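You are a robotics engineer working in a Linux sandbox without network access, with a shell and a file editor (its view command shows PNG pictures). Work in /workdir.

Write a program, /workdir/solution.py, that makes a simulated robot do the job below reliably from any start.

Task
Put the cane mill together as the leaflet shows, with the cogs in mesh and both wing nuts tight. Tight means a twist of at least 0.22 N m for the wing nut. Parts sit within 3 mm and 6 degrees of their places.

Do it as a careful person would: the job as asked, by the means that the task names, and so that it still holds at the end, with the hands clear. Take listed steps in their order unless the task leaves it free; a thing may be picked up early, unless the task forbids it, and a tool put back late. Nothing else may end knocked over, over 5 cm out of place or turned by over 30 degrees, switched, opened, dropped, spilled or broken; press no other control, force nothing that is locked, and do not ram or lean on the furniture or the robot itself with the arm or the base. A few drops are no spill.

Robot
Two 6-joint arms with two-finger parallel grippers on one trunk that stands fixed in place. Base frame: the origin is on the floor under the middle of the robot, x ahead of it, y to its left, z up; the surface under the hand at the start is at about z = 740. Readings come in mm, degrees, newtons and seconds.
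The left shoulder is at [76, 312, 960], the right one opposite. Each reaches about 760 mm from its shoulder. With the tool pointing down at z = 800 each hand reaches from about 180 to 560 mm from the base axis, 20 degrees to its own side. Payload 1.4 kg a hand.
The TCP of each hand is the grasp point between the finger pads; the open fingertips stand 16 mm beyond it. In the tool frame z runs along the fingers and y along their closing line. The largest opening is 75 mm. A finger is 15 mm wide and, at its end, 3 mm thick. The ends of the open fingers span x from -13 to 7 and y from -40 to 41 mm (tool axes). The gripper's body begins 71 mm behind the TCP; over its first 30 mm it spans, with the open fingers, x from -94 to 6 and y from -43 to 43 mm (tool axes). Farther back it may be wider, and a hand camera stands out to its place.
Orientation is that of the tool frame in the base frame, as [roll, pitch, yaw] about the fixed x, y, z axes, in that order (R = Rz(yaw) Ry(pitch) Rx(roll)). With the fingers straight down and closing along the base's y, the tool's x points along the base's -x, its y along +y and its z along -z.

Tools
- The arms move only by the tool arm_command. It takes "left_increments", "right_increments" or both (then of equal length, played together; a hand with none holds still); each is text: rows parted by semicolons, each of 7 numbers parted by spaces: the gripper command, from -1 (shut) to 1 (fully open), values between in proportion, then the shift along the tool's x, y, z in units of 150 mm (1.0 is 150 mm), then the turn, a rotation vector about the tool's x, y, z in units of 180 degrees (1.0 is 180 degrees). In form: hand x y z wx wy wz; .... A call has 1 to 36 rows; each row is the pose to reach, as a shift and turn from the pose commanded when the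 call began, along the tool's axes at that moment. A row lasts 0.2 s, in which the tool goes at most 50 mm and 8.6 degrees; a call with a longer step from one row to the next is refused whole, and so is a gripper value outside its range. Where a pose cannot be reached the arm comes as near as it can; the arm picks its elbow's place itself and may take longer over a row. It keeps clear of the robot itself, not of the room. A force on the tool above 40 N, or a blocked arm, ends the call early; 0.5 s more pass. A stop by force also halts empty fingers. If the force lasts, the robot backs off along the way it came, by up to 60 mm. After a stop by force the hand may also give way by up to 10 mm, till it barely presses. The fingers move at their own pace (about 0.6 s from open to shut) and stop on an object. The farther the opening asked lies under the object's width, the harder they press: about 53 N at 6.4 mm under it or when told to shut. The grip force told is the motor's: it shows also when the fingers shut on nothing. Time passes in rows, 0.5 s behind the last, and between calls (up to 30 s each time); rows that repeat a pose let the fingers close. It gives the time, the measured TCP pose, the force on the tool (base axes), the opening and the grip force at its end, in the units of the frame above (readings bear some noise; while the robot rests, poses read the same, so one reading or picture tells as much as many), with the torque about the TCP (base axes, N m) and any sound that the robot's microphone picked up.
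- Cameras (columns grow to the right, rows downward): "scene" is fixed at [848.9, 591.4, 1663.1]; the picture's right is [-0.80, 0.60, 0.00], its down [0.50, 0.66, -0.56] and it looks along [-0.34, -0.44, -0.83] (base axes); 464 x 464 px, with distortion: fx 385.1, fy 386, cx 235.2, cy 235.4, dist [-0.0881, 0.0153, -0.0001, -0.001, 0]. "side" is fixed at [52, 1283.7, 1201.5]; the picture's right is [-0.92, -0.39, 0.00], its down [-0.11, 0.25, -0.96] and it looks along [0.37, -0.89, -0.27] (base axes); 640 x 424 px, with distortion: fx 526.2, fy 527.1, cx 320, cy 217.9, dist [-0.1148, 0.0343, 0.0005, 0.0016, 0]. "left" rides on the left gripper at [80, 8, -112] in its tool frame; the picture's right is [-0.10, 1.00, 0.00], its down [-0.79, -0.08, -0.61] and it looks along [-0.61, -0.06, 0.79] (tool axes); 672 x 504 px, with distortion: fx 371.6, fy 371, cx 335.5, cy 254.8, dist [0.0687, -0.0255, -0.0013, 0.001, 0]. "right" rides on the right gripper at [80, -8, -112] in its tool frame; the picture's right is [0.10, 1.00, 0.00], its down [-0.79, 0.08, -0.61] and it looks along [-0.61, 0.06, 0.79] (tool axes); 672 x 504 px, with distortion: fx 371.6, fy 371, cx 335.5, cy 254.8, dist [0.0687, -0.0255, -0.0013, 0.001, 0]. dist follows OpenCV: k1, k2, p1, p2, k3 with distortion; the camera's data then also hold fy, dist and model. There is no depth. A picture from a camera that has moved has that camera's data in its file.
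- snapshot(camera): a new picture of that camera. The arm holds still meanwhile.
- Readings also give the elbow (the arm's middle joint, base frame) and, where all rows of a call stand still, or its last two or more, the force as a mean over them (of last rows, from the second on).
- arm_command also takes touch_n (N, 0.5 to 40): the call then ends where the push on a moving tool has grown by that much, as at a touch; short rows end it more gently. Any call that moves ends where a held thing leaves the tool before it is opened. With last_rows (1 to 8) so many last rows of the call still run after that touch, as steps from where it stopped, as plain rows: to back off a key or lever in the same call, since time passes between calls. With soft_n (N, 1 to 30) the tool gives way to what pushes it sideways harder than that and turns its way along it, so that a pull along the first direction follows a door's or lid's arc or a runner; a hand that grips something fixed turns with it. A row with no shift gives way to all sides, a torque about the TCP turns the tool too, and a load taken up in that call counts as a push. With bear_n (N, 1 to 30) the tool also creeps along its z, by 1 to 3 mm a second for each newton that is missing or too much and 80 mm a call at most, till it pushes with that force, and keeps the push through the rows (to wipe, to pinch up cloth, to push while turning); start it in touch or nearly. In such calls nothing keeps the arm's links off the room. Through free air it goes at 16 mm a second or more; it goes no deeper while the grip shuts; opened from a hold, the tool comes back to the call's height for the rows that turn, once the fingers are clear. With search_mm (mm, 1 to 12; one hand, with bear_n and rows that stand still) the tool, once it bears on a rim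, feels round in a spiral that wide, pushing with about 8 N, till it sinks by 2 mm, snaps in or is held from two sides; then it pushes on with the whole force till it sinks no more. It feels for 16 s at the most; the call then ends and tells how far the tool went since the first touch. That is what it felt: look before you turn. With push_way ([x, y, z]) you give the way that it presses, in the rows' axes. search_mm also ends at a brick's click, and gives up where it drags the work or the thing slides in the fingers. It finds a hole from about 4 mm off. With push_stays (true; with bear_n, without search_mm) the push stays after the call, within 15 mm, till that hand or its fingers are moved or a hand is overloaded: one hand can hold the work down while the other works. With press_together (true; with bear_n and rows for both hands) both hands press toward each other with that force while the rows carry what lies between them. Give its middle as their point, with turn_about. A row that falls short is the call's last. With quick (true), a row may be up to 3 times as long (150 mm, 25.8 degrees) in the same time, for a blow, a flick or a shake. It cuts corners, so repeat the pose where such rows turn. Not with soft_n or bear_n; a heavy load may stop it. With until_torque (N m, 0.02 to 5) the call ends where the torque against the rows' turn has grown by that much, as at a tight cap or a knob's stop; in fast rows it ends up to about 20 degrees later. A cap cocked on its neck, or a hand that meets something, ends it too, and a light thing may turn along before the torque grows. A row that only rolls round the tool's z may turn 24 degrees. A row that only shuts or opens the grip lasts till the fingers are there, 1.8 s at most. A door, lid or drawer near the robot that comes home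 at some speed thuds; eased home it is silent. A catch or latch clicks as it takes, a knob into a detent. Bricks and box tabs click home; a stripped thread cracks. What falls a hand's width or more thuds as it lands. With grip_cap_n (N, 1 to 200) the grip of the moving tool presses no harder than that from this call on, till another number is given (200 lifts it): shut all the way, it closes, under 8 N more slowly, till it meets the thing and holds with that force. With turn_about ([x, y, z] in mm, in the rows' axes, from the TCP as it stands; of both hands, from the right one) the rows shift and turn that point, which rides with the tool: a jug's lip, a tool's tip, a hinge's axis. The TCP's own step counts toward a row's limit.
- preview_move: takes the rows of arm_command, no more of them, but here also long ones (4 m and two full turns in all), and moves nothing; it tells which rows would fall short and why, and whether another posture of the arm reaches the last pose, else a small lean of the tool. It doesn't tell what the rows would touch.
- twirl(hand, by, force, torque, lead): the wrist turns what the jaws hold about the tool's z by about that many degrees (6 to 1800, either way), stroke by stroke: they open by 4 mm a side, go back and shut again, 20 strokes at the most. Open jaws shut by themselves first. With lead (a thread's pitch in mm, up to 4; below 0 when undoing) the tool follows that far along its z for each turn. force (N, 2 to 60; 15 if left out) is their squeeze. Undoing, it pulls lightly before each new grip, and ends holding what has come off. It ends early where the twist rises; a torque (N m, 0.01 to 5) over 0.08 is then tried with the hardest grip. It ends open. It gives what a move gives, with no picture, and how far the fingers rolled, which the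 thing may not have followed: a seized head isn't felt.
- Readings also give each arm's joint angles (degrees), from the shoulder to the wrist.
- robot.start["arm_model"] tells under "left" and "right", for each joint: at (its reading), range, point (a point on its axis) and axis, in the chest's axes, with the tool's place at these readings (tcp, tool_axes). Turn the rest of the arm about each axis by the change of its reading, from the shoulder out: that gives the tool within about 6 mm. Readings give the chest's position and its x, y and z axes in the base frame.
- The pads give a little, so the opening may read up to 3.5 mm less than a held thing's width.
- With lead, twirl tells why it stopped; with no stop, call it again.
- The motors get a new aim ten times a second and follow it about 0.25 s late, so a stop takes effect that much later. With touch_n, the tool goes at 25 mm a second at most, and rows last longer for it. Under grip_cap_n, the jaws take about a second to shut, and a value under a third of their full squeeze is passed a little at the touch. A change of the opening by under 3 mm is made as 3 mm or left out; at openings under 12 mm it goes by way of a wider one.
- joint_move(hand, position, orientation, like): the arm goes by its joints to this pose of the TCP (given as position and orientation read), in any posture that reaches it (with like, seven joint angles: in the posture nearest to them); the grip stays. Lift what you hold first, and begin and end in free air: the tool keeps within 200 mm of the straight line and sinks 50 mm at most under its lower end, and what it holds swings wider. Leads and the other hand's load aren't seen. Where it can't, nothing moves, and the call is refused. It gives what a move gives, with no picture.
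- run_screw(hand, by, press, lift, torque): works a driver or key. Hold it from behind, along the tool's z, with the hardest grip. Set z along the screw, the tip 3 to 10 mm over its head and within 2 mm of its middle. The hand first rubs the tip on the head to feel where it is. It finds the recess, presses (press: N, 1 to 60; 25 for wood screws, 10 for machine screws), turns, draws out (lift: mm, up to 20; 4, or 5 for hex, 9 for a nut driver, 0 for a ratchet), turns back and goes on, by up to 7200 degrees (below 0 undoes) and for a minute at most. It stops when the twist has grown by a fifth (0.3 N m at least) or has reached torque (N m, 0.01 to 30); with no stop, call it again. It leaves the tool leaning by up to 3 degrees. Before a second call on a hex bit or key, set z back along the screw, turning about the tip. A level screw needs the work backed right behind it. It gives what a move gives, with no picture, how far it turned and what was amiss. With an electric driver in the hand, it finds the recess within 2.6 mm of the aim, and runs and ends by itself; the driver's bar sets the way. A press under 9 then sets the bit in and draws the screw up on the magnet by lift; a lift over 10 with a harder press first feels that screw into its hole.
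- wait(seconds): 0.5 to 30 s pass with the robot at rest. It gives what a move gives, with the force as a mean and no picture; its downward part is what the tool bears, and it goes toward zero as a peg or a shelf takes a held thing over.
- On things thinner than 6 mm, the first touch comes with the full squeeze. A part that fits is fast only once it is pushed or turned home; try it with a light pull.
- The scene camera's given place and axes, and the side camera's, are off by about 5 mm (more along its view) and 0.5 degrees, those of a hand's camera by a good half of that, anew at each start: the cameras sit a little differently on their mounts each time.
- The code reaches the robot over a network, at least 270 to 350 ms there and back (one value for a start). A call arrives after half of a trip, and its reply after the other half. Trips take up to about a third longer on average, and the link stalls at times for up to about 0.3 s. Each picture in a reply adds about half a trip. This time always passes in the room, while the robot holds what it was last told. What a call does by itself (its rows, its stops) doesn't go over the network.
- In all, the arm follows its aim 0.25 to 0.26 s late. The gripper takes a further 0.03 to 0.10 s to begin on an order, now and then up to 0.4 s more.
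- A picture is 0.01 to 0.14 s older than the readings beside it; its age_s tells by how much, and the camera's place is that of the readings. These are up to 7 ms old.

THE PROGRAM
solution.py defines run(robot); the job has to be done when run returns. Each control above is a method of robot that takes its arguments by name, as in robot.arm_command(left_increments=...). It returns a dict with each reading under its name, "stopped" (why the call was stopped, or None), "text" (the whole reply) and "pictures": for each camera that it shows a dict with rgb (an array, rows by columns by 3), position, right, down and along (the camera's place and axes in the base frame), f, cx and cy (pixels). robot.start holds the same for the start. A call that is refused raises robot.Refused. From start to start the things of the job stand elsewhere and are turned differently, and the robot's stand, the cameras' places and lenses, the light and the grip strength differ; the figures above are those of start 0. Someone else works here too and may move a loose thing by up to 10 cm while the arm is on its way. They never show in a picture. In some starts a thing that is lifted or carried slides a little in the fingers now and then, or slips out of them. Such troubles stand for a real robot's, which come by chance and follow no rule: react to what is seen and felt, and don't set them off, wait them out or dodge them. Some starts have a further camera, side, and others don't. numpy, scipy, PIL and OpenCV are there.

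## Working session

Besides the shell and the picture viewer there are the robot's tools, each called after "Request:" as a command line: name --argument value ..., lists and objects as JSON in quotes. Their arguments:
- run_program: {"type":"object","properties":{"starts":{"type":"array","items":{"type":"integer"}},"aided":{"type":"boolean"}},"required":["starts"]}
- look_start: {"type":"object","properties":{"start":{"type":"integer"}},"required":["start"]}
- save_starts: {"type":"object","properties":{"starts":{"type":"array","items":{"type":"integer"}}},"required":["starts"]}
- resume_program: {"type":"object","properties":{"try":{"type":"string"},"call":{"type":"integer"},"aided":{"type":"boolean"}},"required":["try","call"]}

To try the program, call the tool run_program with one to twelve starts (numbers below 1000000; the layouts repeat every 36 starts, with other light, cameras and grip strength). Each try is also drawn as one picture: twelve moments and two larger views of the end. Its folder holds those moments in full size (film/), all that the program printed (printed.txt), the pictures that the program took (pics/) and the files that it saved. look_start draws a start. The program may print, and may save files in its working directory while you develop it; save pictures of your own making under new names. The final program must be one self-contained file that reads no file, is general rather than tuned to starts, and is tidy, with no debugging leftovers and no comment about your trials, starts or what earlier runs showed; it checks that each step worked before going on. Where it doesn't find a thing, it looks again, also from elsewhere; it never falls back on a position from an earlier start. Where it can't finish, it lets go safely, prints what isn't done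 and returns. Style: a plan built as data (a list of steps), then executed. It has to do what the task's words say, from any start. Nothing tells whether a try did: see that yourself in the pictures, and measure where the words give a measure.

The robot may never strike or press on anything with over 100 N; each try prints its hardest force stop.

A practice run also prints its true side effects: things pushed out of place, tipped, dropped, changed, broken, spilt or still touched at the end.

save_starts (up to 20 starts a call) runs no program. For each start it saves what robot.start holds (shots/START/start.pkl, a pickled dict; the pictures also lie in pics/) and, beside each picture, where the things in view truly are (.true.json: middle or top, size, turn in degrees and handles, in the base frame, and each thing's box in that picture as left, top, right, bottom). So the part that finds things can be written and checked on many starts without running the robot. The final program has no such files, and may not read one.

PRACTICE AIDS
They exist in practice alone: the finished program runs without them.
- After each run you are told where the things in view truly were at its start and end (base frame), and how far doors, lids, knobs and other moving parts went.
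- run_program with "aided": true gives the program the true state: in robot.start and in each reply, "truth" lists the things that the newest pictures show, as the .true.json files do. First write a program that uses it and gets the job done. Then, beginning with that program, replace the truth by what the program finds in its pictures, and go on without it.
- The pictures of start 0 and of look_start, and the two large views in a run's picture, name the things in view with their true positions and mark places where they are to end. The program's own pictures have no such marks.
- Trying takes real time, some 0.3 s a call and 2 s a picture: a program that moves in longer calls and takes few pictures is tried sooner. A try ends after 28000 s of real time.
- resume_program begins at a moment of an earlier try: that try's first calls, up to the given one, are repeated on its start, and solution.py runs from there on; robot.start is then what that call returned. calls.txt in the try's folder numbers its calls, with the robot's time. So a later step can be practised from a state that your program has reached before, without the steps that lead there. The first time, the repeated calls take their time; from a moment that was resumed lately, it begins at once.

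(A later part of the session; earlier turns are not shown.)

```bash
cd /workdir; pgrep -fa t10.py; cat /tmp/a.txt | tail -12; sed -n 1,125p src/j_grasp.py; sed -n 1,100p src/l_relay.py
```

```text
left lower bush T90 30 15s [518. 332.] gap11 | g3l p10>-0 h23>-60 c21 T90 | g0l p-40>50 h-150>-10 c12 DONE
left lower bush T90 22 17s [363. 330.] gap23 | g3l p-20>-0 h41>-60 c22 T90 | g0l p-40>50 h-150>-10 c12 DONE
left lower bush T90 0 15s [464. 282.] gap12 | g0l p-20>50 h45>-40 c21 T20 | g0l p15>15 h-40>-20 c4 DONE
left lower bush T67 19 118s [519. 248.] gap1 | NONE
left lower bush T67 2 1s [388. 334.] gap30 | g0l p52>-15 h34>-140 c26 DONE
left lower bush T67 33 1s [405. 314.] gap10 | g0l p-22>45 h82>-20 c8 DONE
left lower bush T180 25 35s [426. 338.] gap29 | g2l p-40>30 h126>-120 c32 T110 | g0l p-35>55 h-120>-10 c13 DONE
left lower bush T180 22 31s [385. 353.] gap17 | g2l p-40>30 h99>-120 c29 T110 | g0l p-35>55 h-120>-10 c13 DONE
left lower bush T180 32 152s [468. 368.] gap10 | g2l p40>-30 h9>-120 c32 T110 | g0l p0>-0 h-120>-30 c17 T90 | g0r p-40>50 h150>20 c12 DONE
left upper bush T90 10 91s [594.  31.] gap25 | NONE
left upper bush T90 0 15s [667. 207.] gap55 | g0l p-5>-5 h103>60 c32 T90 | g0l p-30>60 h-120>-10 c12 DONE
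left upper bush T90 16 15s [482. 322.] gap38 | g0l p-0>-0 h-24>-120 c18 T90 | g0l p-30>60 h-120>-10 c12 DONE
# ---------------------------------------------------------------------------- taking a thing

END, TIP, PAD = (0, 0, 13), (0, 0, 9), (-3, 0, 1)       # places between the fingers, in the tool's frame
SQUARE, LENGTHWISE, CROSSWISE = (0, 90, 180, 270), (0, 180), (90, 270)


class Grip(NamedTuple):
    """A way to hold a thing: its point lies at the pad, across the width. A rough one will not do for fitting."""
    point: tuple
    width: float
    pad: tuple
    headings: tuple = tuple(range(0, 360, 10))      # of the hand, in the thing's frame
    cost: float = 0.0
    rough: bool = False
    bank: float = 0.0                               # at 90 degrees, the fingers close along the thing's axis

    def tool(self, heading, pitch):
        """The tool's pose in the thing's frame."""
        R = aimed(heading, pitch, self.bank)
        return Pose(self.point - R @ self.pad, R)


def end_to_end(length, pad=TIP):
    """The grips on both ends of a thing that lies on its side."""
    return [Grip((0, 0, length / 2), length, pad, cost=4, rough=True, bank=bank) for bank in (-90, 90)]


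GRIPS = {
    "bush": [Grip((0, 0, 17), 28, TIP), Grip((0, 0, 14.5), 28, TIP, cost=2, rough=True),
             Grip((0, 0, 3), 19.5, TIP, cost=3, rough=True), *end_to_end(19)],
    "side roller": [Grip((0, 0, 104), 12, PAD), Grip((0, 0, 48), 44, TIP, cost=3, rough=True)],
    "drive roller": [Grip((0, 0, 106), 12, PAD), Grip((0, 0, 48), 44, TIP, cost=3, rough=True)],
    "post": [Grip((0, 0, 56), 30, PAD, SQUARE), Grip((0, 0, 68), 30, PAD, SQUARE, 1), Grip((0, 0, 60), 30, TIP, SQUARE, 3),
             Grip((0, 0, 41), 30, TIP, SQUARE, 3, True)],
    "beam": [Grip((x, 0, 11), 44, TIP, LENGTHWISE, abs(x) / 6, abs(x) > 20) for x in (0, -15, 15, -35, 35, -60, 60)],
    "guide": [Grip((0, 0, 48), 66, PAD, CROSSWISE), Grip((0, 0, 48), 14, PAD, LENGTHWISE),
              *[Grip((0, y, 45), 66, TIP, CROSSWISE, 3, True) for y in (-3, 3)], *end_to_end(62, END)],
    "strainer": [Grip((0, 0, 18), 44, TIP), Grip((0, 0, 21), 44, TIP, cost=1), Grip((0, 0, 8), 44, TIP, cost=3, rough=True),
                 *end_to_end(24, (0, 0, 22))],
    "crank": [Grip((0, 0, 14), 26, TIP, LENGTHWISE), Grip((0, 0, 22.5), 26, TIP, CROSSWISE, 2),
              Grip((60, 0, 9), 15.4, TIP, LENGTHWISE, 3), Grip((0, 0, 20), 26, END, CROSSWISE, 4, True), *end_to_end(23)],
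    "grip": [Grip((0, 0, 26), 25, PAD), Grip((0, 0, 28), 25, TIP, cost=3), *end_to_end(46)],
    "wing nut": [Grip((0, 0, 10), 16.4, TIP, LENGTHWISE), *end_to_end(11, END),
                 *[Grip((0, y, 15), 43, END, CROSSWISE, 7, True) for y in (-3, 0, 3)]],
}


class Hold(NamedTuple):
    """A plan for one hand to carry a thing: the tool in the thing's frame, and where the thing goes."""
    cost: float
    arm: Arm
    thing: Thing
    grip: Grip
    tool: Pose
    goal: Pose
    final: bool = True      # not to a stop on the way


def gape(width, spare):
    return min(75.0, width + 2 * spare)


def plan_hold(cell, arm, thing, start, goal, step=None):
    """The best way for this arm to carry the thing from start to the goal: a step's place, or one on the table.

    A thing that has to be tipped on the way to the table may be let go while it still leans.
    """
    rise, let_go = (max(step.entry, step.via[2]), step.let_go) if step else (20.0, 0.0)
    ends, others = (start, goal.shifted(UP * let_go)), cell.besides(thing)

    @functools.lru_cache(None)
    def strain(end, grip, heading, pitch):
        R = ends[end].R @ aimed(heading, pitch, grip.bank)
        if abs(R[2, 1]) > (0.12 if end else 0.45) or R[2, 2] > -0.3 or R[2, 0] > 0.65:
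            return np.inf
        tool = ends[end] @ grip.tool(heading, pitch)
        *_, lean, roll = unchain(tool.shifted(-arm.shoulder))
        if abs(roll) > HIGHEST[5] + 5:
            return np.inf
        room = min(arm.room(tool.shifted(UP * height)) for height in (0, rise + 18 - let_go if end else 50))
        awkward = abs(roll) / 40 + abs(lean) / 25 + 2.2 * abs(R[2, 0] / R[2, 2]) + 20 * abs(R[2, 1])
        return np.inf if room < 1 else 30 / (room + 1) + awkward

    @functools.lru_cache(None)
    def squeeze(end, grip, heading, pitch):
        tool, own = grip.tool(heading, pitch), hand_balls(2 * round(gape(grip.width, 5 if end else 8) / 2), arm.side)
        for height in (0,) if end else (0, 6, 12):
            points = tool(own[:, :3]) + height * start.R[2]
            if (thing.model.gaps(points) - own[:, 3] - 6 * (own[:, 2] < -60)).min() < 1:
                return np.inf
        postures = [arm.posture_for((ends[end] @ tool).shifted(UP * height)) for height in (0, 12, 25, 45)]
        opening = gape(grip.width, 4 if end else 8)
        gap = cell.clearances(arm, postures, others, opening, tips=False).min()
        return np.inf if gap < 1.5 or cell.clearances(arm, postures[:1], others, opening)[0] < -2 else 24 / min(gap, 12) - 2

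    slack = 0 if step or abs(start.tilt - goal.tilt) < 30 else LEANS.get(thing.kind, 0)
    ways, spins = [], range(0, 360, PERIODS.get(thing.kind, 10))
    for grip in [grip for grip in GRIPS[thing.kind] if not (step and grip.rough)]:
        for heading, pitch in itertools.product(grip.headings, [0] if grip.bank else range(-180, 180, 5)):
            first = grip.cost + strain(0, grip, heading, pitch)
            for spin, lean in itertools.product(spins, {0, slack, -slack}) if first < np.inf else ():
                cost = first + strain(1, grip, (heading + spin) % 360, pitch + lean) + 3 * bool(lean)
                ways += [(cost, grip, heading, pitch, spin, lean)] * int(cost < np.inf and not (lean and grip.bank))
    best, least = None, np.inf
    for cost, grip, heading, pitch, spin, lean in sorted(ways, key=lambda way: way[0]):
        if cost < least:
            cost += squeeze(0, grip, heading, pitch)
        if cost < least:
            cost += squeeze(1, grip, (heading + spin) % 360, pitch + lean)
        if cost < least:
            tool = grip.tool(heading, pitch)
            best, least = Hold(cost, arm, thing, grip, tool, goal @ grip.tool(heading + spin, pitch + lean) @ tool.inv()), cost
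    return best


def cheapest(holds):
    return min(filter(None, holds), key=lambda hold: hold.cost, default=None)


def close_on(arm, goal):
    """From just over it, brings the open fingers to the goal pose."""
    arm.aim(TIP, goal, 1.5)
    for short in (2.0, 0.3, 0.0):
        if arm.tool(TIP)[2] - goal(TIP)[2] > 1.3:
            arm.sink(TIP, goal(TIP)[2] + short, free=short > 1)
# ------------------------------------------------------------- setting a part down on the way

def resting_places(cell, thing, stance, period):
    """Poses in this stance, turned in various ways, on free table near the middle."""
    others, skin = cell.besides(thing), thing.model.skin(9)
    spots = sorted(itertools.product(range(330, 640, 20), range(-440, 441, 40)),
                   key=lambda spot: norm(np.subtract(spot, cell.bed.pose((0, -155, 0))[:2]) * (1.5, 1)))
    for yaw in range(0, period, 30):
        turned = upright(0, 0, TABLE, cell.bed.pose.yaw + yaw) @ stance
        for spot in spots:
            pose = turned.shifted((*(spot - turned(thing.model.middle)[:2]), 0))
            points = pose(skin)
            if points[:, 0].min() > NEAR_EDGE + 25 and all(
                    other.model.gaps(other.pose.inv()(points)).min() > 28 for other in others):
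                yield pose
                break


def plan_carry(cell, step, things):
    """The next carry of one of the things, and whether it leads to the step's place or to a stop on the table.

    At a stop the thing changes hands, is turned, or is stood up by a quarter turn.
    """
    @functools.lru_cache(None)
    def stops(thing, lying):
        period = 360 if lying else PERIODS.get(thing.kind, 30) * (not thing.kind.endswith("roller"))
        return [pose for stance in STANCES[thing.kind][lying:][:1] for pose in resting_places(cell, thing, stance, period)]

    @functools.lru_cache(None)
    def onward(thing, start, count):
        """The best first carry from this pose by way of so many stops at the most, at the cost of the whole way."""
        if not count:
            return cheapest(plan_hold(cell, cell.arms[hand], thing, start, cell.bed.pose @ step.place, step)
                            for hand in step.hands)
        best = onward(thing, start, count - 1)
        if not best or best.cost > (30 if start.tilt > 45 else 13):
            for stop in stops(thing, False) + stops(thing, start.tilt > 45 and start is thing.pose):
                rest = onward(thing, stop, count - 1)
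                if rest and (not best or rest.cost + 4 < best.cost):
                    hold = cheapest(plan_hold(cell, arm, thing, start, stop) for arm in cell.arms.values())
                    weight = 0.3 if start.tilt < 45 else 0.8
                    best = cheapest([best, hold and hold._replace(cost=rest.cost + 2 + weight * hold.cost, final=False)])
        return best

    for count in range(4):
        best = cheapest(onward(thing, thing.pose, count) for thing in things)
        if best and (best.cost < 13 or count > 1 or count and best.cost < 40):
            return best
    raise Lost(things[0], "lies so that no hand can carry it")


def set_down(cell, arm, goal):
    """Carries the held thing to the goal on the table and lets go of it there."""
    thing = arm.held
    goal = goal.shifted(UP * (TABLE - goal(thing.model.corners)[:, 2].min()))
    tool = goal @ arm.grasp.inv()
    cell.make_way(arm, [tool])
    cell.go(arm, cell.way_out(arm, tool.shifted(UP * 40)))
    arm.slide(tool.shifted(UP * 14), 50, learn=False)
    arm.slide(tool.shifted(UP * -2), 15, push=Push(-1.5 * UP), learn=False)
    note("down", goal)
    let_go(cell, arm, goal)
    if goal.tilt > 3:
        rests = examine(cell, thing)
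    else:
        rests = pin_down(cell.picture(arm), thing, cell.besides(thing), 8, 8, DEPTHS) > 0.3
    note("rests", rests, thing.pose.minus(goal))
    if not rests:
        raise Lost(thing, "has not stayed where it was set down")


def set_aside(cell, arm):
    """Frees the hand by setting what it holds on the table."""
    thing = arm.held
    for stance in STANCES[thing.kind]:
        for pose in resting_places(cell, thing, stance, 360):
            tool = pose @ arm.grasp.inv()
            if arm.room(tool) > 3 and cell.clearances(arm, [arm.posture_for(tool)], cell.besides(thing), 75)[0] > 0:
                return set_down(cell, arm, pose)


def fit_part(cell, step):
    """Builds in a part of the step's kind. One that has been dropped is taken first."""
    for _ in range(7):
        things = sorted(cell.loose(step.kind), key=lambda thing: thing.pose.p[0])
        for thing in things:
            if in_place(cell, step, thing):
                seat, period = cell.bed.pose @ step.place, PERIODS.get(thing.kind, 1)
                thing.seat = seat @ upright(0, 0, 0, period * round((thing.pose.yaw - seat.yaw) / period))
                if thing.kind in LANDMARKS:
                    thing.pose = upright(*(thing.pose.p + seat.p)[:2] / 2, seat.p[2], thing.pose.yaw)
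                return thing
        strays = [thing for thing in things if thing.pose.tilt > 10 or thing.pose.p[2] > TABLE + 12]
        hold = plan_carry(cell, step, strays or things[:3])
        note("plan", hold.final, hold.arm.name, hold.cost, (hold.goal @ hold.tool).R[:, 2] * 10, hold.grip.point)
        seize(cell, hold)
        lift(cell, hold.arm)
        note("took", hold.arm.width, np.array(hold.arm.reply[hold.arm.name + "_wrist_force"]), hold.arm.grasp.inv().p - hold.tool.p)
        checkpoint(step.name + "_held", goal=hold.goal)
        if hold.final:
```

```bash
cd /workdir; wc -l src/*.py; cat solution.py; ls dev; ls runs | tail -20
```

```text
   103 src/a_head.py
   167 src/b_solids.py
   132 src/c_models.py
   187 src/d_vision.py
    96 src/e_fit.py
   340 src/f_arm.py
   126 src/g_find.py
   228 src/h_cell.py
   231 src/i_survey.py
   180 src/j_grasp.py
   139 src/k_put.py
   159 src/l_relay.py
   105 src/m_nut.py
    83 src/y_plan.py
  2276 total
exec(open('/workdir/dev/lib.py').read());exec(open('/workdir/dev/harness.py').read());exec(open('/workdir/dev/x2.py').read())
def run(robot):
    full(robot,strip_test if start_no()==59 else None)
S5.pkl
__pycache__
an1.py
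an2.py
an3.py
an4.py
an5.py
an6.py
bed.pkl
beds0.pkl
col.pkl
ed.py
fake.py
fitarm.py
fitbed.py
fitfinger.py
fitfinger0.py
fitnut.py
fitparts.py
fitparts2.py
fitparts3.py
frame5.py
harness.py
kin0.py
lg.py
lib.py
m0.png
m1.png
m2.png
mont.py
sba.py
src_v1
t1.py
t10.py
t2.py
t3.py
t4.py
t5.py
t6.py
t7.py
t8.py
t9.py
views5.pkl
views5t.pkl
vw.py
x1.py
x2.py
xp.py
023_start33
024_start36
024_start40
024_start45
024_start49
024_start56
024_start59
024_start66
024_start69
025_start59
026_start59
027_start59
028_start15
028_start2
028_start21
028_start28
028_start49
028_start59
028_start66
028_start8
```

```bash
cd /workdir; cat src/a_head.py src/b_solids.py src/c_models.py
```

```text
"""Assembles the cane mill with two arms, guided by the hand cameras.

Every part has a small solid model. Fitting the models' edges to pictures gives the places of
the parts and, against the fixed bed, the errors of the arms. Lengths are mm, angles degrees.
"""
import collections
import contextlib
import functools
import itertools
from typing import Callable, NamedTuple

import cv2
import numpy as np
from scipy.linalg import block_diag
from scipy.optimize import least_squares
from scipy.sparse.csgraph import dijkstra
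from scipy.spatial import ConvexHull
from scipy.spatial.transform import Rotation

cv2.setNumThreads(1)

# ---------------------------------------------------------------------------------- geometry

UP = np.array([0.0, 0.0, 1.0])


def vec(*values):
    return np.array(values, float)


def norm(v):
    return float(np.linalg.norm(v))


def wrap(angle, period=360.0):
    return (angle + period / 2) % period - period / 2


def rot_x(angle):
    c, s = np.cos(np.radians(angle)), np.sin(np.radians(angle))
    return np.array([[1.0, 0, 0], [0, c, -s], [0, s, c]])


def rot_y(angle):
    c, s = np.cos(np.radians(angle)), np.sin(np.radians(angle))
    return np.array([[c, 0, s], [0, 1.0, 0], [-s, 0, c]])


def rot_z(angle):
    c, s = np.cos(np.radians(angle)), np.sin(np.radians(angle))
    return np.array([[c, -s, 0], [s, c, 0], [0, 0, 1.0]])


def turn(rotation_vector):
    return cv2.Rodrigues(np.radians(np.asarray(rotation_vector, float)))[0]


def turn_of(matrix):
    return Rotation.from_matrix(matrix).as_rotvec(degrees=True)


class Pose:
    """A place p and axes R; pose @ other chains two poses, pose(points) carries points."""

    def __init__(self, p=(0, 0, 0), R=np.eye(3)):
        self.p, self.R = np.array(p, float), np.array(R, float)

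    def __matmul__(self, other):
        return Pose(self.p + self.R @ other.p, self.R @ other.R)

    def __call__(self, points):
        return np.asarray(points, float) @ self.R.T + self.p

    def inv(self):
        return Pose(-self.R.T @ self.p, self.R.T)

    def shifted(self, shift):
        return Pose(self.p + shift, self.R)

    def nudged(self, step):
        """Shifted by step[:3] and turned about its own place by step[3:], in the outer axes."""
        return Pose(self.p + step[:3], turn(step[3:]) @ self.R)

    def minus(self, other):
        """The step that nudges other into this pose."""
        return np.r_[self.p - other.p, turn_of(self.R @ other.R.T)]

    def turned_about(self, point, matrix):
        return Pose(point + matrix @ (self.p - point), matrix @ self.R)

    @property
    def yaw(self):
        return float(np.degrees(np.arctan2(self.R[1, 0], self.R[0, 0])))

    @property
    def tilt(self):
        return float(np.degrees(np.arccos(np.clip(self.R[2, 2], -1, 1))))


def upright(x, y, z, yaw=0.0):
    return Pose((x, y, z), rot_z(yaw))


# ------------------------------------------------------------------------------ solid models

def spread(count):
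    return (np.arange(count) + 0.5) / count


class Block:
    """A convex solid with flat faces. Edges that lie lower than floor are not looked for."""

    def __init__(self, corners, weight=1.0, floor=-np.inf, step=3.0):
        self.corners = np.array(corners, float)
        planes = ConvexHull(self.corners).equations
        self.planes = planes[np.unique(np.round(planes, 4) + 0.0, axis=0, return_index=True)[1]]
        on = np.abs(self.corners @ self.planes[:, :3].T + self.planes[:, 3]) < 1e-3
        points, tangents, faces = [np.zeros((0, 3))], [np.zeros((0, 3))], [np.zeros((0, 2), int)]
        for i, j in itertools.combinations(range(len(self.corners)), 2):
            shared = np.flatnonzero(on[i] & on[j])
            a, b = self.corners[i], self.corners[j]
            if weight and len(shared) >= 2 and max(a[2], b[2]) > floor:
                count = max(1, int(norm(b - a) / step + 0.37))
                points.append(a + np.outer(spread(count), b - a))
                tangents.append(np.tile((b - a) / norm(b - a), (count, 1)))
                faces.append(np.tile(shared[:2], (count, 1)))
        self.points, self.tangents = np.vstack(points), np.vstack(tangents)
        self.faces, self.weight = np.vstack(faces), weight

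    def edges(self, eye):
        facing = self.planes[:, :3] @ eye + self.planes[:, 3] > 0
        fronts = facing[self.faces].sum(1)
        return self.points, self.tangents, self.weight * np.choose(fronts, [0.0, 1.0, 0.6])


class Rim:
    """A level circle that shows as an edge and hides nothing, such as the mouth of a hole.

    One that is sunk under the face at z is put where it seems to lie on that face.
    """
    planes = corners = None

    def __init__(self, radius, z, at=(0, 0), weight=1.0, step=2.0, faces_up=True, sunk=0.0):
        angles = 2 * np.pi * spread(int(np.clip(2 * np.pi * radius / step + 0.37, 10, 60)))
        self.outward = np.c_[np.cos(angles), np.sin(angles), 0 * angles]
        self.points = self.outward * radius + (*at, z)
        self.tangents = np.cross(UP, self.outward)
        self.weight, self.sense, self.sunk = weight, 1 if faces_up else -1, sunk

    def edges(self, eye):
        over = self.sense * (eye[2] - self.points[0, 2])
        seeming = self.points + (eye - self.points) * (1, 1, 0) * self.sunk / (max(over, 20) + self.sunk)
        return seeming, self.tangents, np.full(len(self.points), self.weight * (over > 0))


class Wire:
    """A bent line that shows as an edge from everywhere and hides nothing."""
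    planes = corners = None

    def __init__(self, bends, weight=1.0, step=2.0):
        points, tangents = [], []
        for a, b in zip(np.array(bends[:-1], float), np.array(bends[1:], float)):
            count = max(2, int(norm(b - a) / step + 0.37))
            points.append(a + np.outer(spread(count), b - a))
            tangents.append(np.tile((b - a) / norm(b - a), (count, 1)))
        self.points, self.tangents, self.weight = np.vstack(points), np.vstack(tangents), weight

    def edges(self, eye):
        return self.points, self.tangents, np.full(len(self.points), self.weight)


class Round:
    """An upright cylinder or cone; weights are those of its lower rim, outline and upper rim."""

    def __init__(self, radius, low, high, at=(0, 0), top_radius=None, weights=(0, 1, 1), step=2.5):
        self.radii = vec(radius, top_radius or radius)
        self.low, self.high, self.at, self.weights = low, high, vec(*at, 0), weights
        self.rims = [Rim(r, z, at, step=step) for r, z in zip(self.radii, (low, high))]
        self.slope = (self.radii[0] - self.radii[1]) / (high - low)
        self.levels = spread(max(1, int((high - low) / step + 0.37)))
        angles = 2 * np.pi * spread(12)
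        ring = np.c_[np.cos(angles), np.sin(angles), 0 * angles]
        self.corners = np.vstack([self.at + ring * r + z * UP for r, z in zip(self.radii, (low, high))])
        normals = (ring + self.slope * UP) / np.hypot(1, self.slope)
        offsets = -np.einsum("ij,ij->i", normals, self.at + ring * radius * 0.966 + low * UP)
        self.planes = np.vstack([np.c_[normals, offsets], [0, 0, 1, -high], [0, 0, -1, low]])

    def edges(self, eye):
        found = []
        for rim, weight, sense in zip(self.rims, self.weights[::2], (-1, 1)):
            sight = eye - rim.points
            wall = np.einsum("ij,ij->i", rim.outward + self.slope * UP, sight) > 0
            fronts = wall.astype(int) + (sense * sight[:, 2] > 0)
            found.append((rim.points, rim.tangents, weight * np.choose(fronts, [0.0, 1.0, 0.6])))
        sight = eye - self.at - self.low * UP
        cosine = (self.radii[0] - self.slope * sight[2]) / max(norm(sight[:2]), 1e-6)
        for sense in (-1, 1):
            angle = np.arctan2(sight[1], sight[0]) + sense * np.arccos(np.clip(cosine, -1, 1))
            out = vec(np.cos(angle), np.sin(angle), 0)
            a = self.at + out * self.radii[0] + self.low * UP
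            b = self.at + out * self.radii[1] + self.high * UP
            count = len(self.levels)
            found.append((a + np.outer(self.levels, b - a), np.tile((b - a) / norm(b - a), (count, 1)),
                          np.full(count, self.weights[1] * (abs(cosine) < 1))))
        return [np.concatenate(column) for column in zip(*found)]


def box(xs, ys, zs, **options):
    return Block(list(itertools.product(xs, ys, zs)), **options)


class Model:
    """The shapes that make up one thing, in its own frame."""

    def __init__(self, *shapes):
        self.shapes = shapes
        self.solids = [shape for shape in shapes if shape.planes is not None]
        self.corners = np.vstack([solid.corners for solid in self.solids])
        most = max(len(solid.planes) for solid in self.solids)
        self.planes = np.array([np.resize(solid.planes, (most, 4)) for solid in self.solids])
        self.middle = (self.corners.min(0) + self.corners.max(0)) / 2
        self.radius = np.linalg.norm(self.corners - self.middle, axis=1).max()

    def edges(self, eye):
        """Points, tangents and weights of the edges that face an eye."""
        return [np.concatenate(column) for column in zip(*(s.edges(eye) for s in self.shapes))]

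    def hides(self, eye, points, grown=-0.25):
        """Which points lie in or behind this thing, seen from the eye."""
        rays = points - eye
        share = np.clip(rays @ (self.middle - eye) / np.einsum("ij,ij->i", rays, rays), 0, 1)
        hidden = np.linalg.norm(eye + rays * share[:, None] - self.middle, axis=1) < self.radius + 3
        if hidden.any():
            outside = (self.planes[..., :3] @ eye + self.planes[..., 3] - grown)[..., None]
            rate = self.planes[..., :3] @ rays[hidden].T
            cross = -outside / np.where(np.abs(rate) < 1e-9, 1e-9, rate)
            enter = np.where(rate <= -1e-9, cross, 0).max(1)
            leave = np.where(rate > -1e-9, cross, 1).min(1)
            hidden[hidden] = (np.maximum(enter, 0) < np.minimum(leave, 1)).any(0)
        return hidden

    def gaps(self, points):
        """How far each point lies outside this thing (a little less near its corners)."""
        return (self.planes[..., :3] @ points.T + self.planes[..., 3:]).max(1).min(0)

    def body(self):
        """The biggest of the solids."""
        return Model(max(self.solids, key=lambda solid: np.ptp(solid.corners, axis=0).prod()))

    def paint(self):
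        """Some points inside the body, whose colour in a picture stands for the thing's."""
        points = self.body.skin(self.body.radius / 6)
        return self.body.middle + 0.7 * (points[::len(points) // 80 + 1] - self.body.middle)

    @functools.lru_cache(None)
    def skin(self, step):
        """Points that cover the surface at about this spacing."""
        low, high = self.corners.min(0), self.corners.max(0)
        axes = [np.linspace(a, b, int((b - a) / step) + 2) for a, b in zip(low, high)]
        grid = np.stack(np.meshgrid(*axes), -1).reshape(-1, 3)
        heights = self.planes[..., :3] @ grid.T + self.planes[..., 3:]
        solid = heights.max(1).argmin(0)
        heights = heights[solid, :, np.arange(len(grid))]
        gaps, normals = heights.max(1), self.planes[solid, heights.argmax(1), :3]
        points = (grid - normals * gaps[:, None])[np.abs(gaps) < 0.55 * step]
        return np.vstack([points[self.gaps(points) < 0.3], self.corners])


# ---------------------------------------------------------------------------------- the mill
# Each part's frame stands under its axis. The bed's lies on its top, in the middle hole, with
# x along the row of holes to the right and y away from the spout.

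TABLE, NEAR_EDGE = 740.0, 280.0
BED_HEIGHT, PIN = 34.0, 120.2
HOLES, RODS, PEGS, RECESS = (-52, 0, 52), (-112, 112), ((3, -44), (49, -44)), (-46, -54)


def roller(*top):
    tooth = [(r, side * half, z) for r, half in ((21, 2.8), (28.8, 1.6)) for side in (-1, 1) for z in (72, 81)]
    tooth += [(r, 0, z) for r in (21, 28.8) for z in (69, 84)]
    teeth = [Block(tooth @ rot_z(30 * k).T, weight=0.15) for k in range(12)]
    return Model(Round(6, 1, 16, weights=(0.5, 1, 0)), Round(22, 16, 86, weights=(1, 1, 1)), *teeth, *top)


def wing_nut():
    outline = [(6, 1.5), (6, 10), (11.3, 19.2), (18, 20.8), (21.8, 16), (20.3, 8), (15, 3)]
    wings = [Block([(side * x, y, z) for x, z in outline for y in (-2.2, 2.2)], weight=0.6, floor=11, step=1.5)
             for side in (-1, 1)]
    return Model(Round(8.2, 0, 11, weights=(0.2, 0.3, 1), step=1.5), Rim(4.45, 11, weight=2, step=1.5),
                 Rim(4.45, 0, weight=2, step=1.5, faces_up=False), *wings)


def guide():
    window = [(14.4 * np.cos(angle), 38.3 + 14.4 * np.sin(angle)) for angle in np.linspace(0, 2 * np.pi, 17)]
    return Model(box((-33, 33), (-7, 7), (0, 62)), *[Wire([(x, y, z) for x, z in window], 0.7, 3) for y in (-7, 7)])


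SQUARE_END = box((-4.3, 4.3), (-4.3, 4.3), (130, 146), floor=131, step=2)
MODELS = {
    "bed": Model(box((-145, 145), (-82, 46), (-BED_HEIGHT, 0), floor=-1, step=5),
                 Rim(22.6, 0, RECESS, step=3), *[Rim(10.6, 0, (x, 0)) for x in HOLES],
                 *[Round(4, 0, 113.5, (x, 0), weights=(0, 0.5, 1), step=4) for x in RODS],
                 *[Round(2.5, 0, 10, at, weights=(0, 0, 0)) for at in PEGS],
                 box((-51, -41), (-104, -82), (-20, -6), weight=0)),
    "leaflet": Model(Block([(x, y, z) for x in (-218, 218) for y, z in ((-85, 0), (85, 0), (0, 285))], step=8)),
    "rack": Model(box((-118, 118), (-26, 26), (0, 22), floor=1, step=5)),
    "bush": Model(Round(8.3, 0, 1, top_radius=9.75, weights=(0.5, 0, 0.3), step=2), Round(9.75, 1, 10.5, weights=(0, 1, 0), step=2),
                  Round(14, 10.5, 19, weights=(1, 1, 1), step=2), Rim(6.7, 19, sunk=1.2), Rim(6.55, 0, faces_up=False, sunk=0.5)),
    "side roller": roller(Round(6, 86, 113, weights=(0, 1, 0.5))),
    "drive roller": roller(Round(6, 86, 130, weights=(0, 1, 0)), SQUARE_END),
    "post": Model(box((-15, 15), (-15, 15), (0, 82)), Rim(4.8, 82), Rim(4.8, 0, faces_up=False)),
    "beam": Model(box((-130, 130), (-22, 22), (0, 18), step=4),
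                  *[Rim(10.6, 18, (x, 0)) for x in HOLES], *[Rim(4.7, 18, (x, 0)) for x in RODS]),
    "guide": guide(),
    "strainer": Model(Round(22, 0, 24, weights=(0.4, 1, 1)), Rim(19.2, 24)),
    "crank": Model(box((-13.1, 13.1), (-13, 13), (0, 23), step=2), box((13.1, 130), (-7.7, 7.7), (0.3, 12.3)),
                   Round(4, 12.3, 42.8, (PIN, 0))),
    "grip": Model(Round(10.9, 0, 39.5, top_radius=13.1, weights=(0.7, 1, 0), step=2),
                  Round(13.1, 39.5, 46, top_radius=7.9, weights=(0.3, 1, 1), step=2), Rim(4.7, 0, faces_up=False)),
    "wing nut": wing_nut(),
}

# The turn after which a thing is the same again; round things are left out.
PERIODS = {"bed": 360, "leaflet": 180, "rack": 180, "side roller": 30, "drive roller": 90, "post": 90,
           "beam": 180, "guide": 180, "crank": 360, "wing nut": 180}

WEIGHTS = {"side roller": 2.4, "drive roller": 2.6, "beam": 4.7, "post": 0.5, "guide": 0.7, "crank": 0.6}      # newtons


def laid(kind, R):
    """The pose in which a thing with these axes touches the level z = 0."""
    return Pose((0, 0, -(MODELS[kind].corners @ R[2]).min()), R)


# The ways in which each part can rest: upright, on its side, and then any others.
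STANCES = {kind: [laid(kind, R) for R in (np.eye(3), *others)] for kind, others in {
    "bush": (rot_y(90), rot_y(67), rot_y(180)), "strainer": (rot_y(90), rot_y(180)), "grip": (rot_y(87),),
    "post": (rot_y(90),), "beam": (), "guide": (rot_x(90), rot_y(90)),
    "side roller": (rot_y(84) @ rot_z(15),), "drive roller": (rot_y(84) @ rot_z(15),),
    "crank": (rot_y(2.5) @ rot_x(90), rot_y(2.5) @ rot_x(-90), rot_y(-8.5) @ rot_x(180)),
    "wing nut": (rot_x(90), rot_x(120), rot_x(180))}.items()}

# How far a part may lean when it is let go, and still rock back into its stance.
LEANS = {"bush": 20, "strainer": 20, "wing nut": 20, "crank": 20, "grip": 10, "post": 10, "guide": 5}

# Ranges of redness, blueness and brightness, as logarithms against the bare table.
GREEN = (-0.9, -0.25), (-0.5, 0.15), (-3, 1)
WOOD = (0.1, 0.37), (-0.46, -0.16), (-1.5, 0.6)
IRON_RED = (0.33, 0.7), (-0.5, 0.08), (-3, 0)
COLOURS = {
    "bed": GREEN, "beam": GREEN, "rack": WOOD, "post": WOOD, "side roller": IRON_RED, "drive roller": IRON_RED,
    "leaflet": ((-0.25, -0.02), (0.02, 0.3), (0.15, 2)),
    "bush": ((-0.05, 0.55), (-1.05, -0.46), (-2, 0.8)),
    "guide": ((0.08, 0.45), (-1.5, -0.8), (-1.3, 0.6)),
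    "crank": ((0.6, 1.5), (-0.3, 0.25), (-2.2, 0.3)),
    "grip": ((0.1, 0.48), (-0.33, 0.08), (-3, -0.7)),
    "strainer": ((-0.22, 0.04), (-0.06, 0.25), (-2, -0.35)),
    "wing nut": ((-0.25, 0.12), (-0.2, 0.25), (-4, 2)),
}

# ---------------------------------------------------------------------------------- the hands
# A finger's sections are (z, least x, greatest x, thickness) in the tool's frame.

FINGER = ((15.5, -6, 6, 2.6), (6.7, -13, 6.6, 4.2), (-11.5, -29, 6.7, 7.4), (-31, -46, 7, 15),
          (-52, -78, 7, 24), (-71, -94, 7, 24))
FINGER_LINES = (((7.2, 2.7, 13.6), (7.3, 7.3, -12.7), (7.5, 9.6, -19.7), (7.6, 14.6, -31.7), (7.6, 23.4, -52.7)),
                ((-5.3, 0.25, 13.1), (-12.1, 0.1, 5.4), (-23.9, 0.55, -8.1), (-38.9, 1.55, -25.1)),
                ((6.4, 0.3, 14.1), (6.4, 1.7, 14.1)))
PALM = box((-94, 7), (-43, 43), (-101, -71), weight=0)
WRIST = Model(box((-85, 0), (-40, 40), (-210, -101), weight=0), box((0, 106), (-30, 30), (-140, -97), weight=0))
FOREARM = Model(box((-60, 60), (-48, 48), (0, 300), weight=0))


@functools.lru_cache(None)
def hand_model(opening):
    return Model(PALM, *[Block([(x, side * (opening / 2 + y), z) for z, *xs, thickness in sections
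                                for x in xs for y in (0, thickness)], weight=0)
                         for side in (-1, 1) for sections in (FINGER[:3], FINGER[2:])])


def finger_outline(opening):
    return Model(PALM, *[Wire([(x, side * (opening / 2 + y), z) for x, y, z in line], step=1.5)
                         for side in (-1, 1) for line in FINGER_LINES])


def beads(a, b, radius):
    """Balls (x, y, z, radius) that fill a rod from a to b."""
    count = int(norm(np.subtract(b, a)) / (0.7 * radius)) + 2
    return np.c_[np.linspace(a, b, count), np.full(count, radius)]


@functools.lru_cache(None)
def hand_balls(opening, side):
    fingers = Model(*hand_model(opening).solids[1:])
    fine, coarse = fingers.skin(4.5), hand_model(opening).skin(7.5)
    points = np.vstack([fine[fine[:, 2] > -20], coarse[coarse[:, 2] <= -20]])
    return np.vstack([np.c_[points, np.zeros(len(points))], beads((-44, 0, -125), (-44, 0, -170), 35),
                      beads((-10, 0, -125), (70, 8 * side, -122), 12), [(85, 8 * side, -118, 21)]])
```

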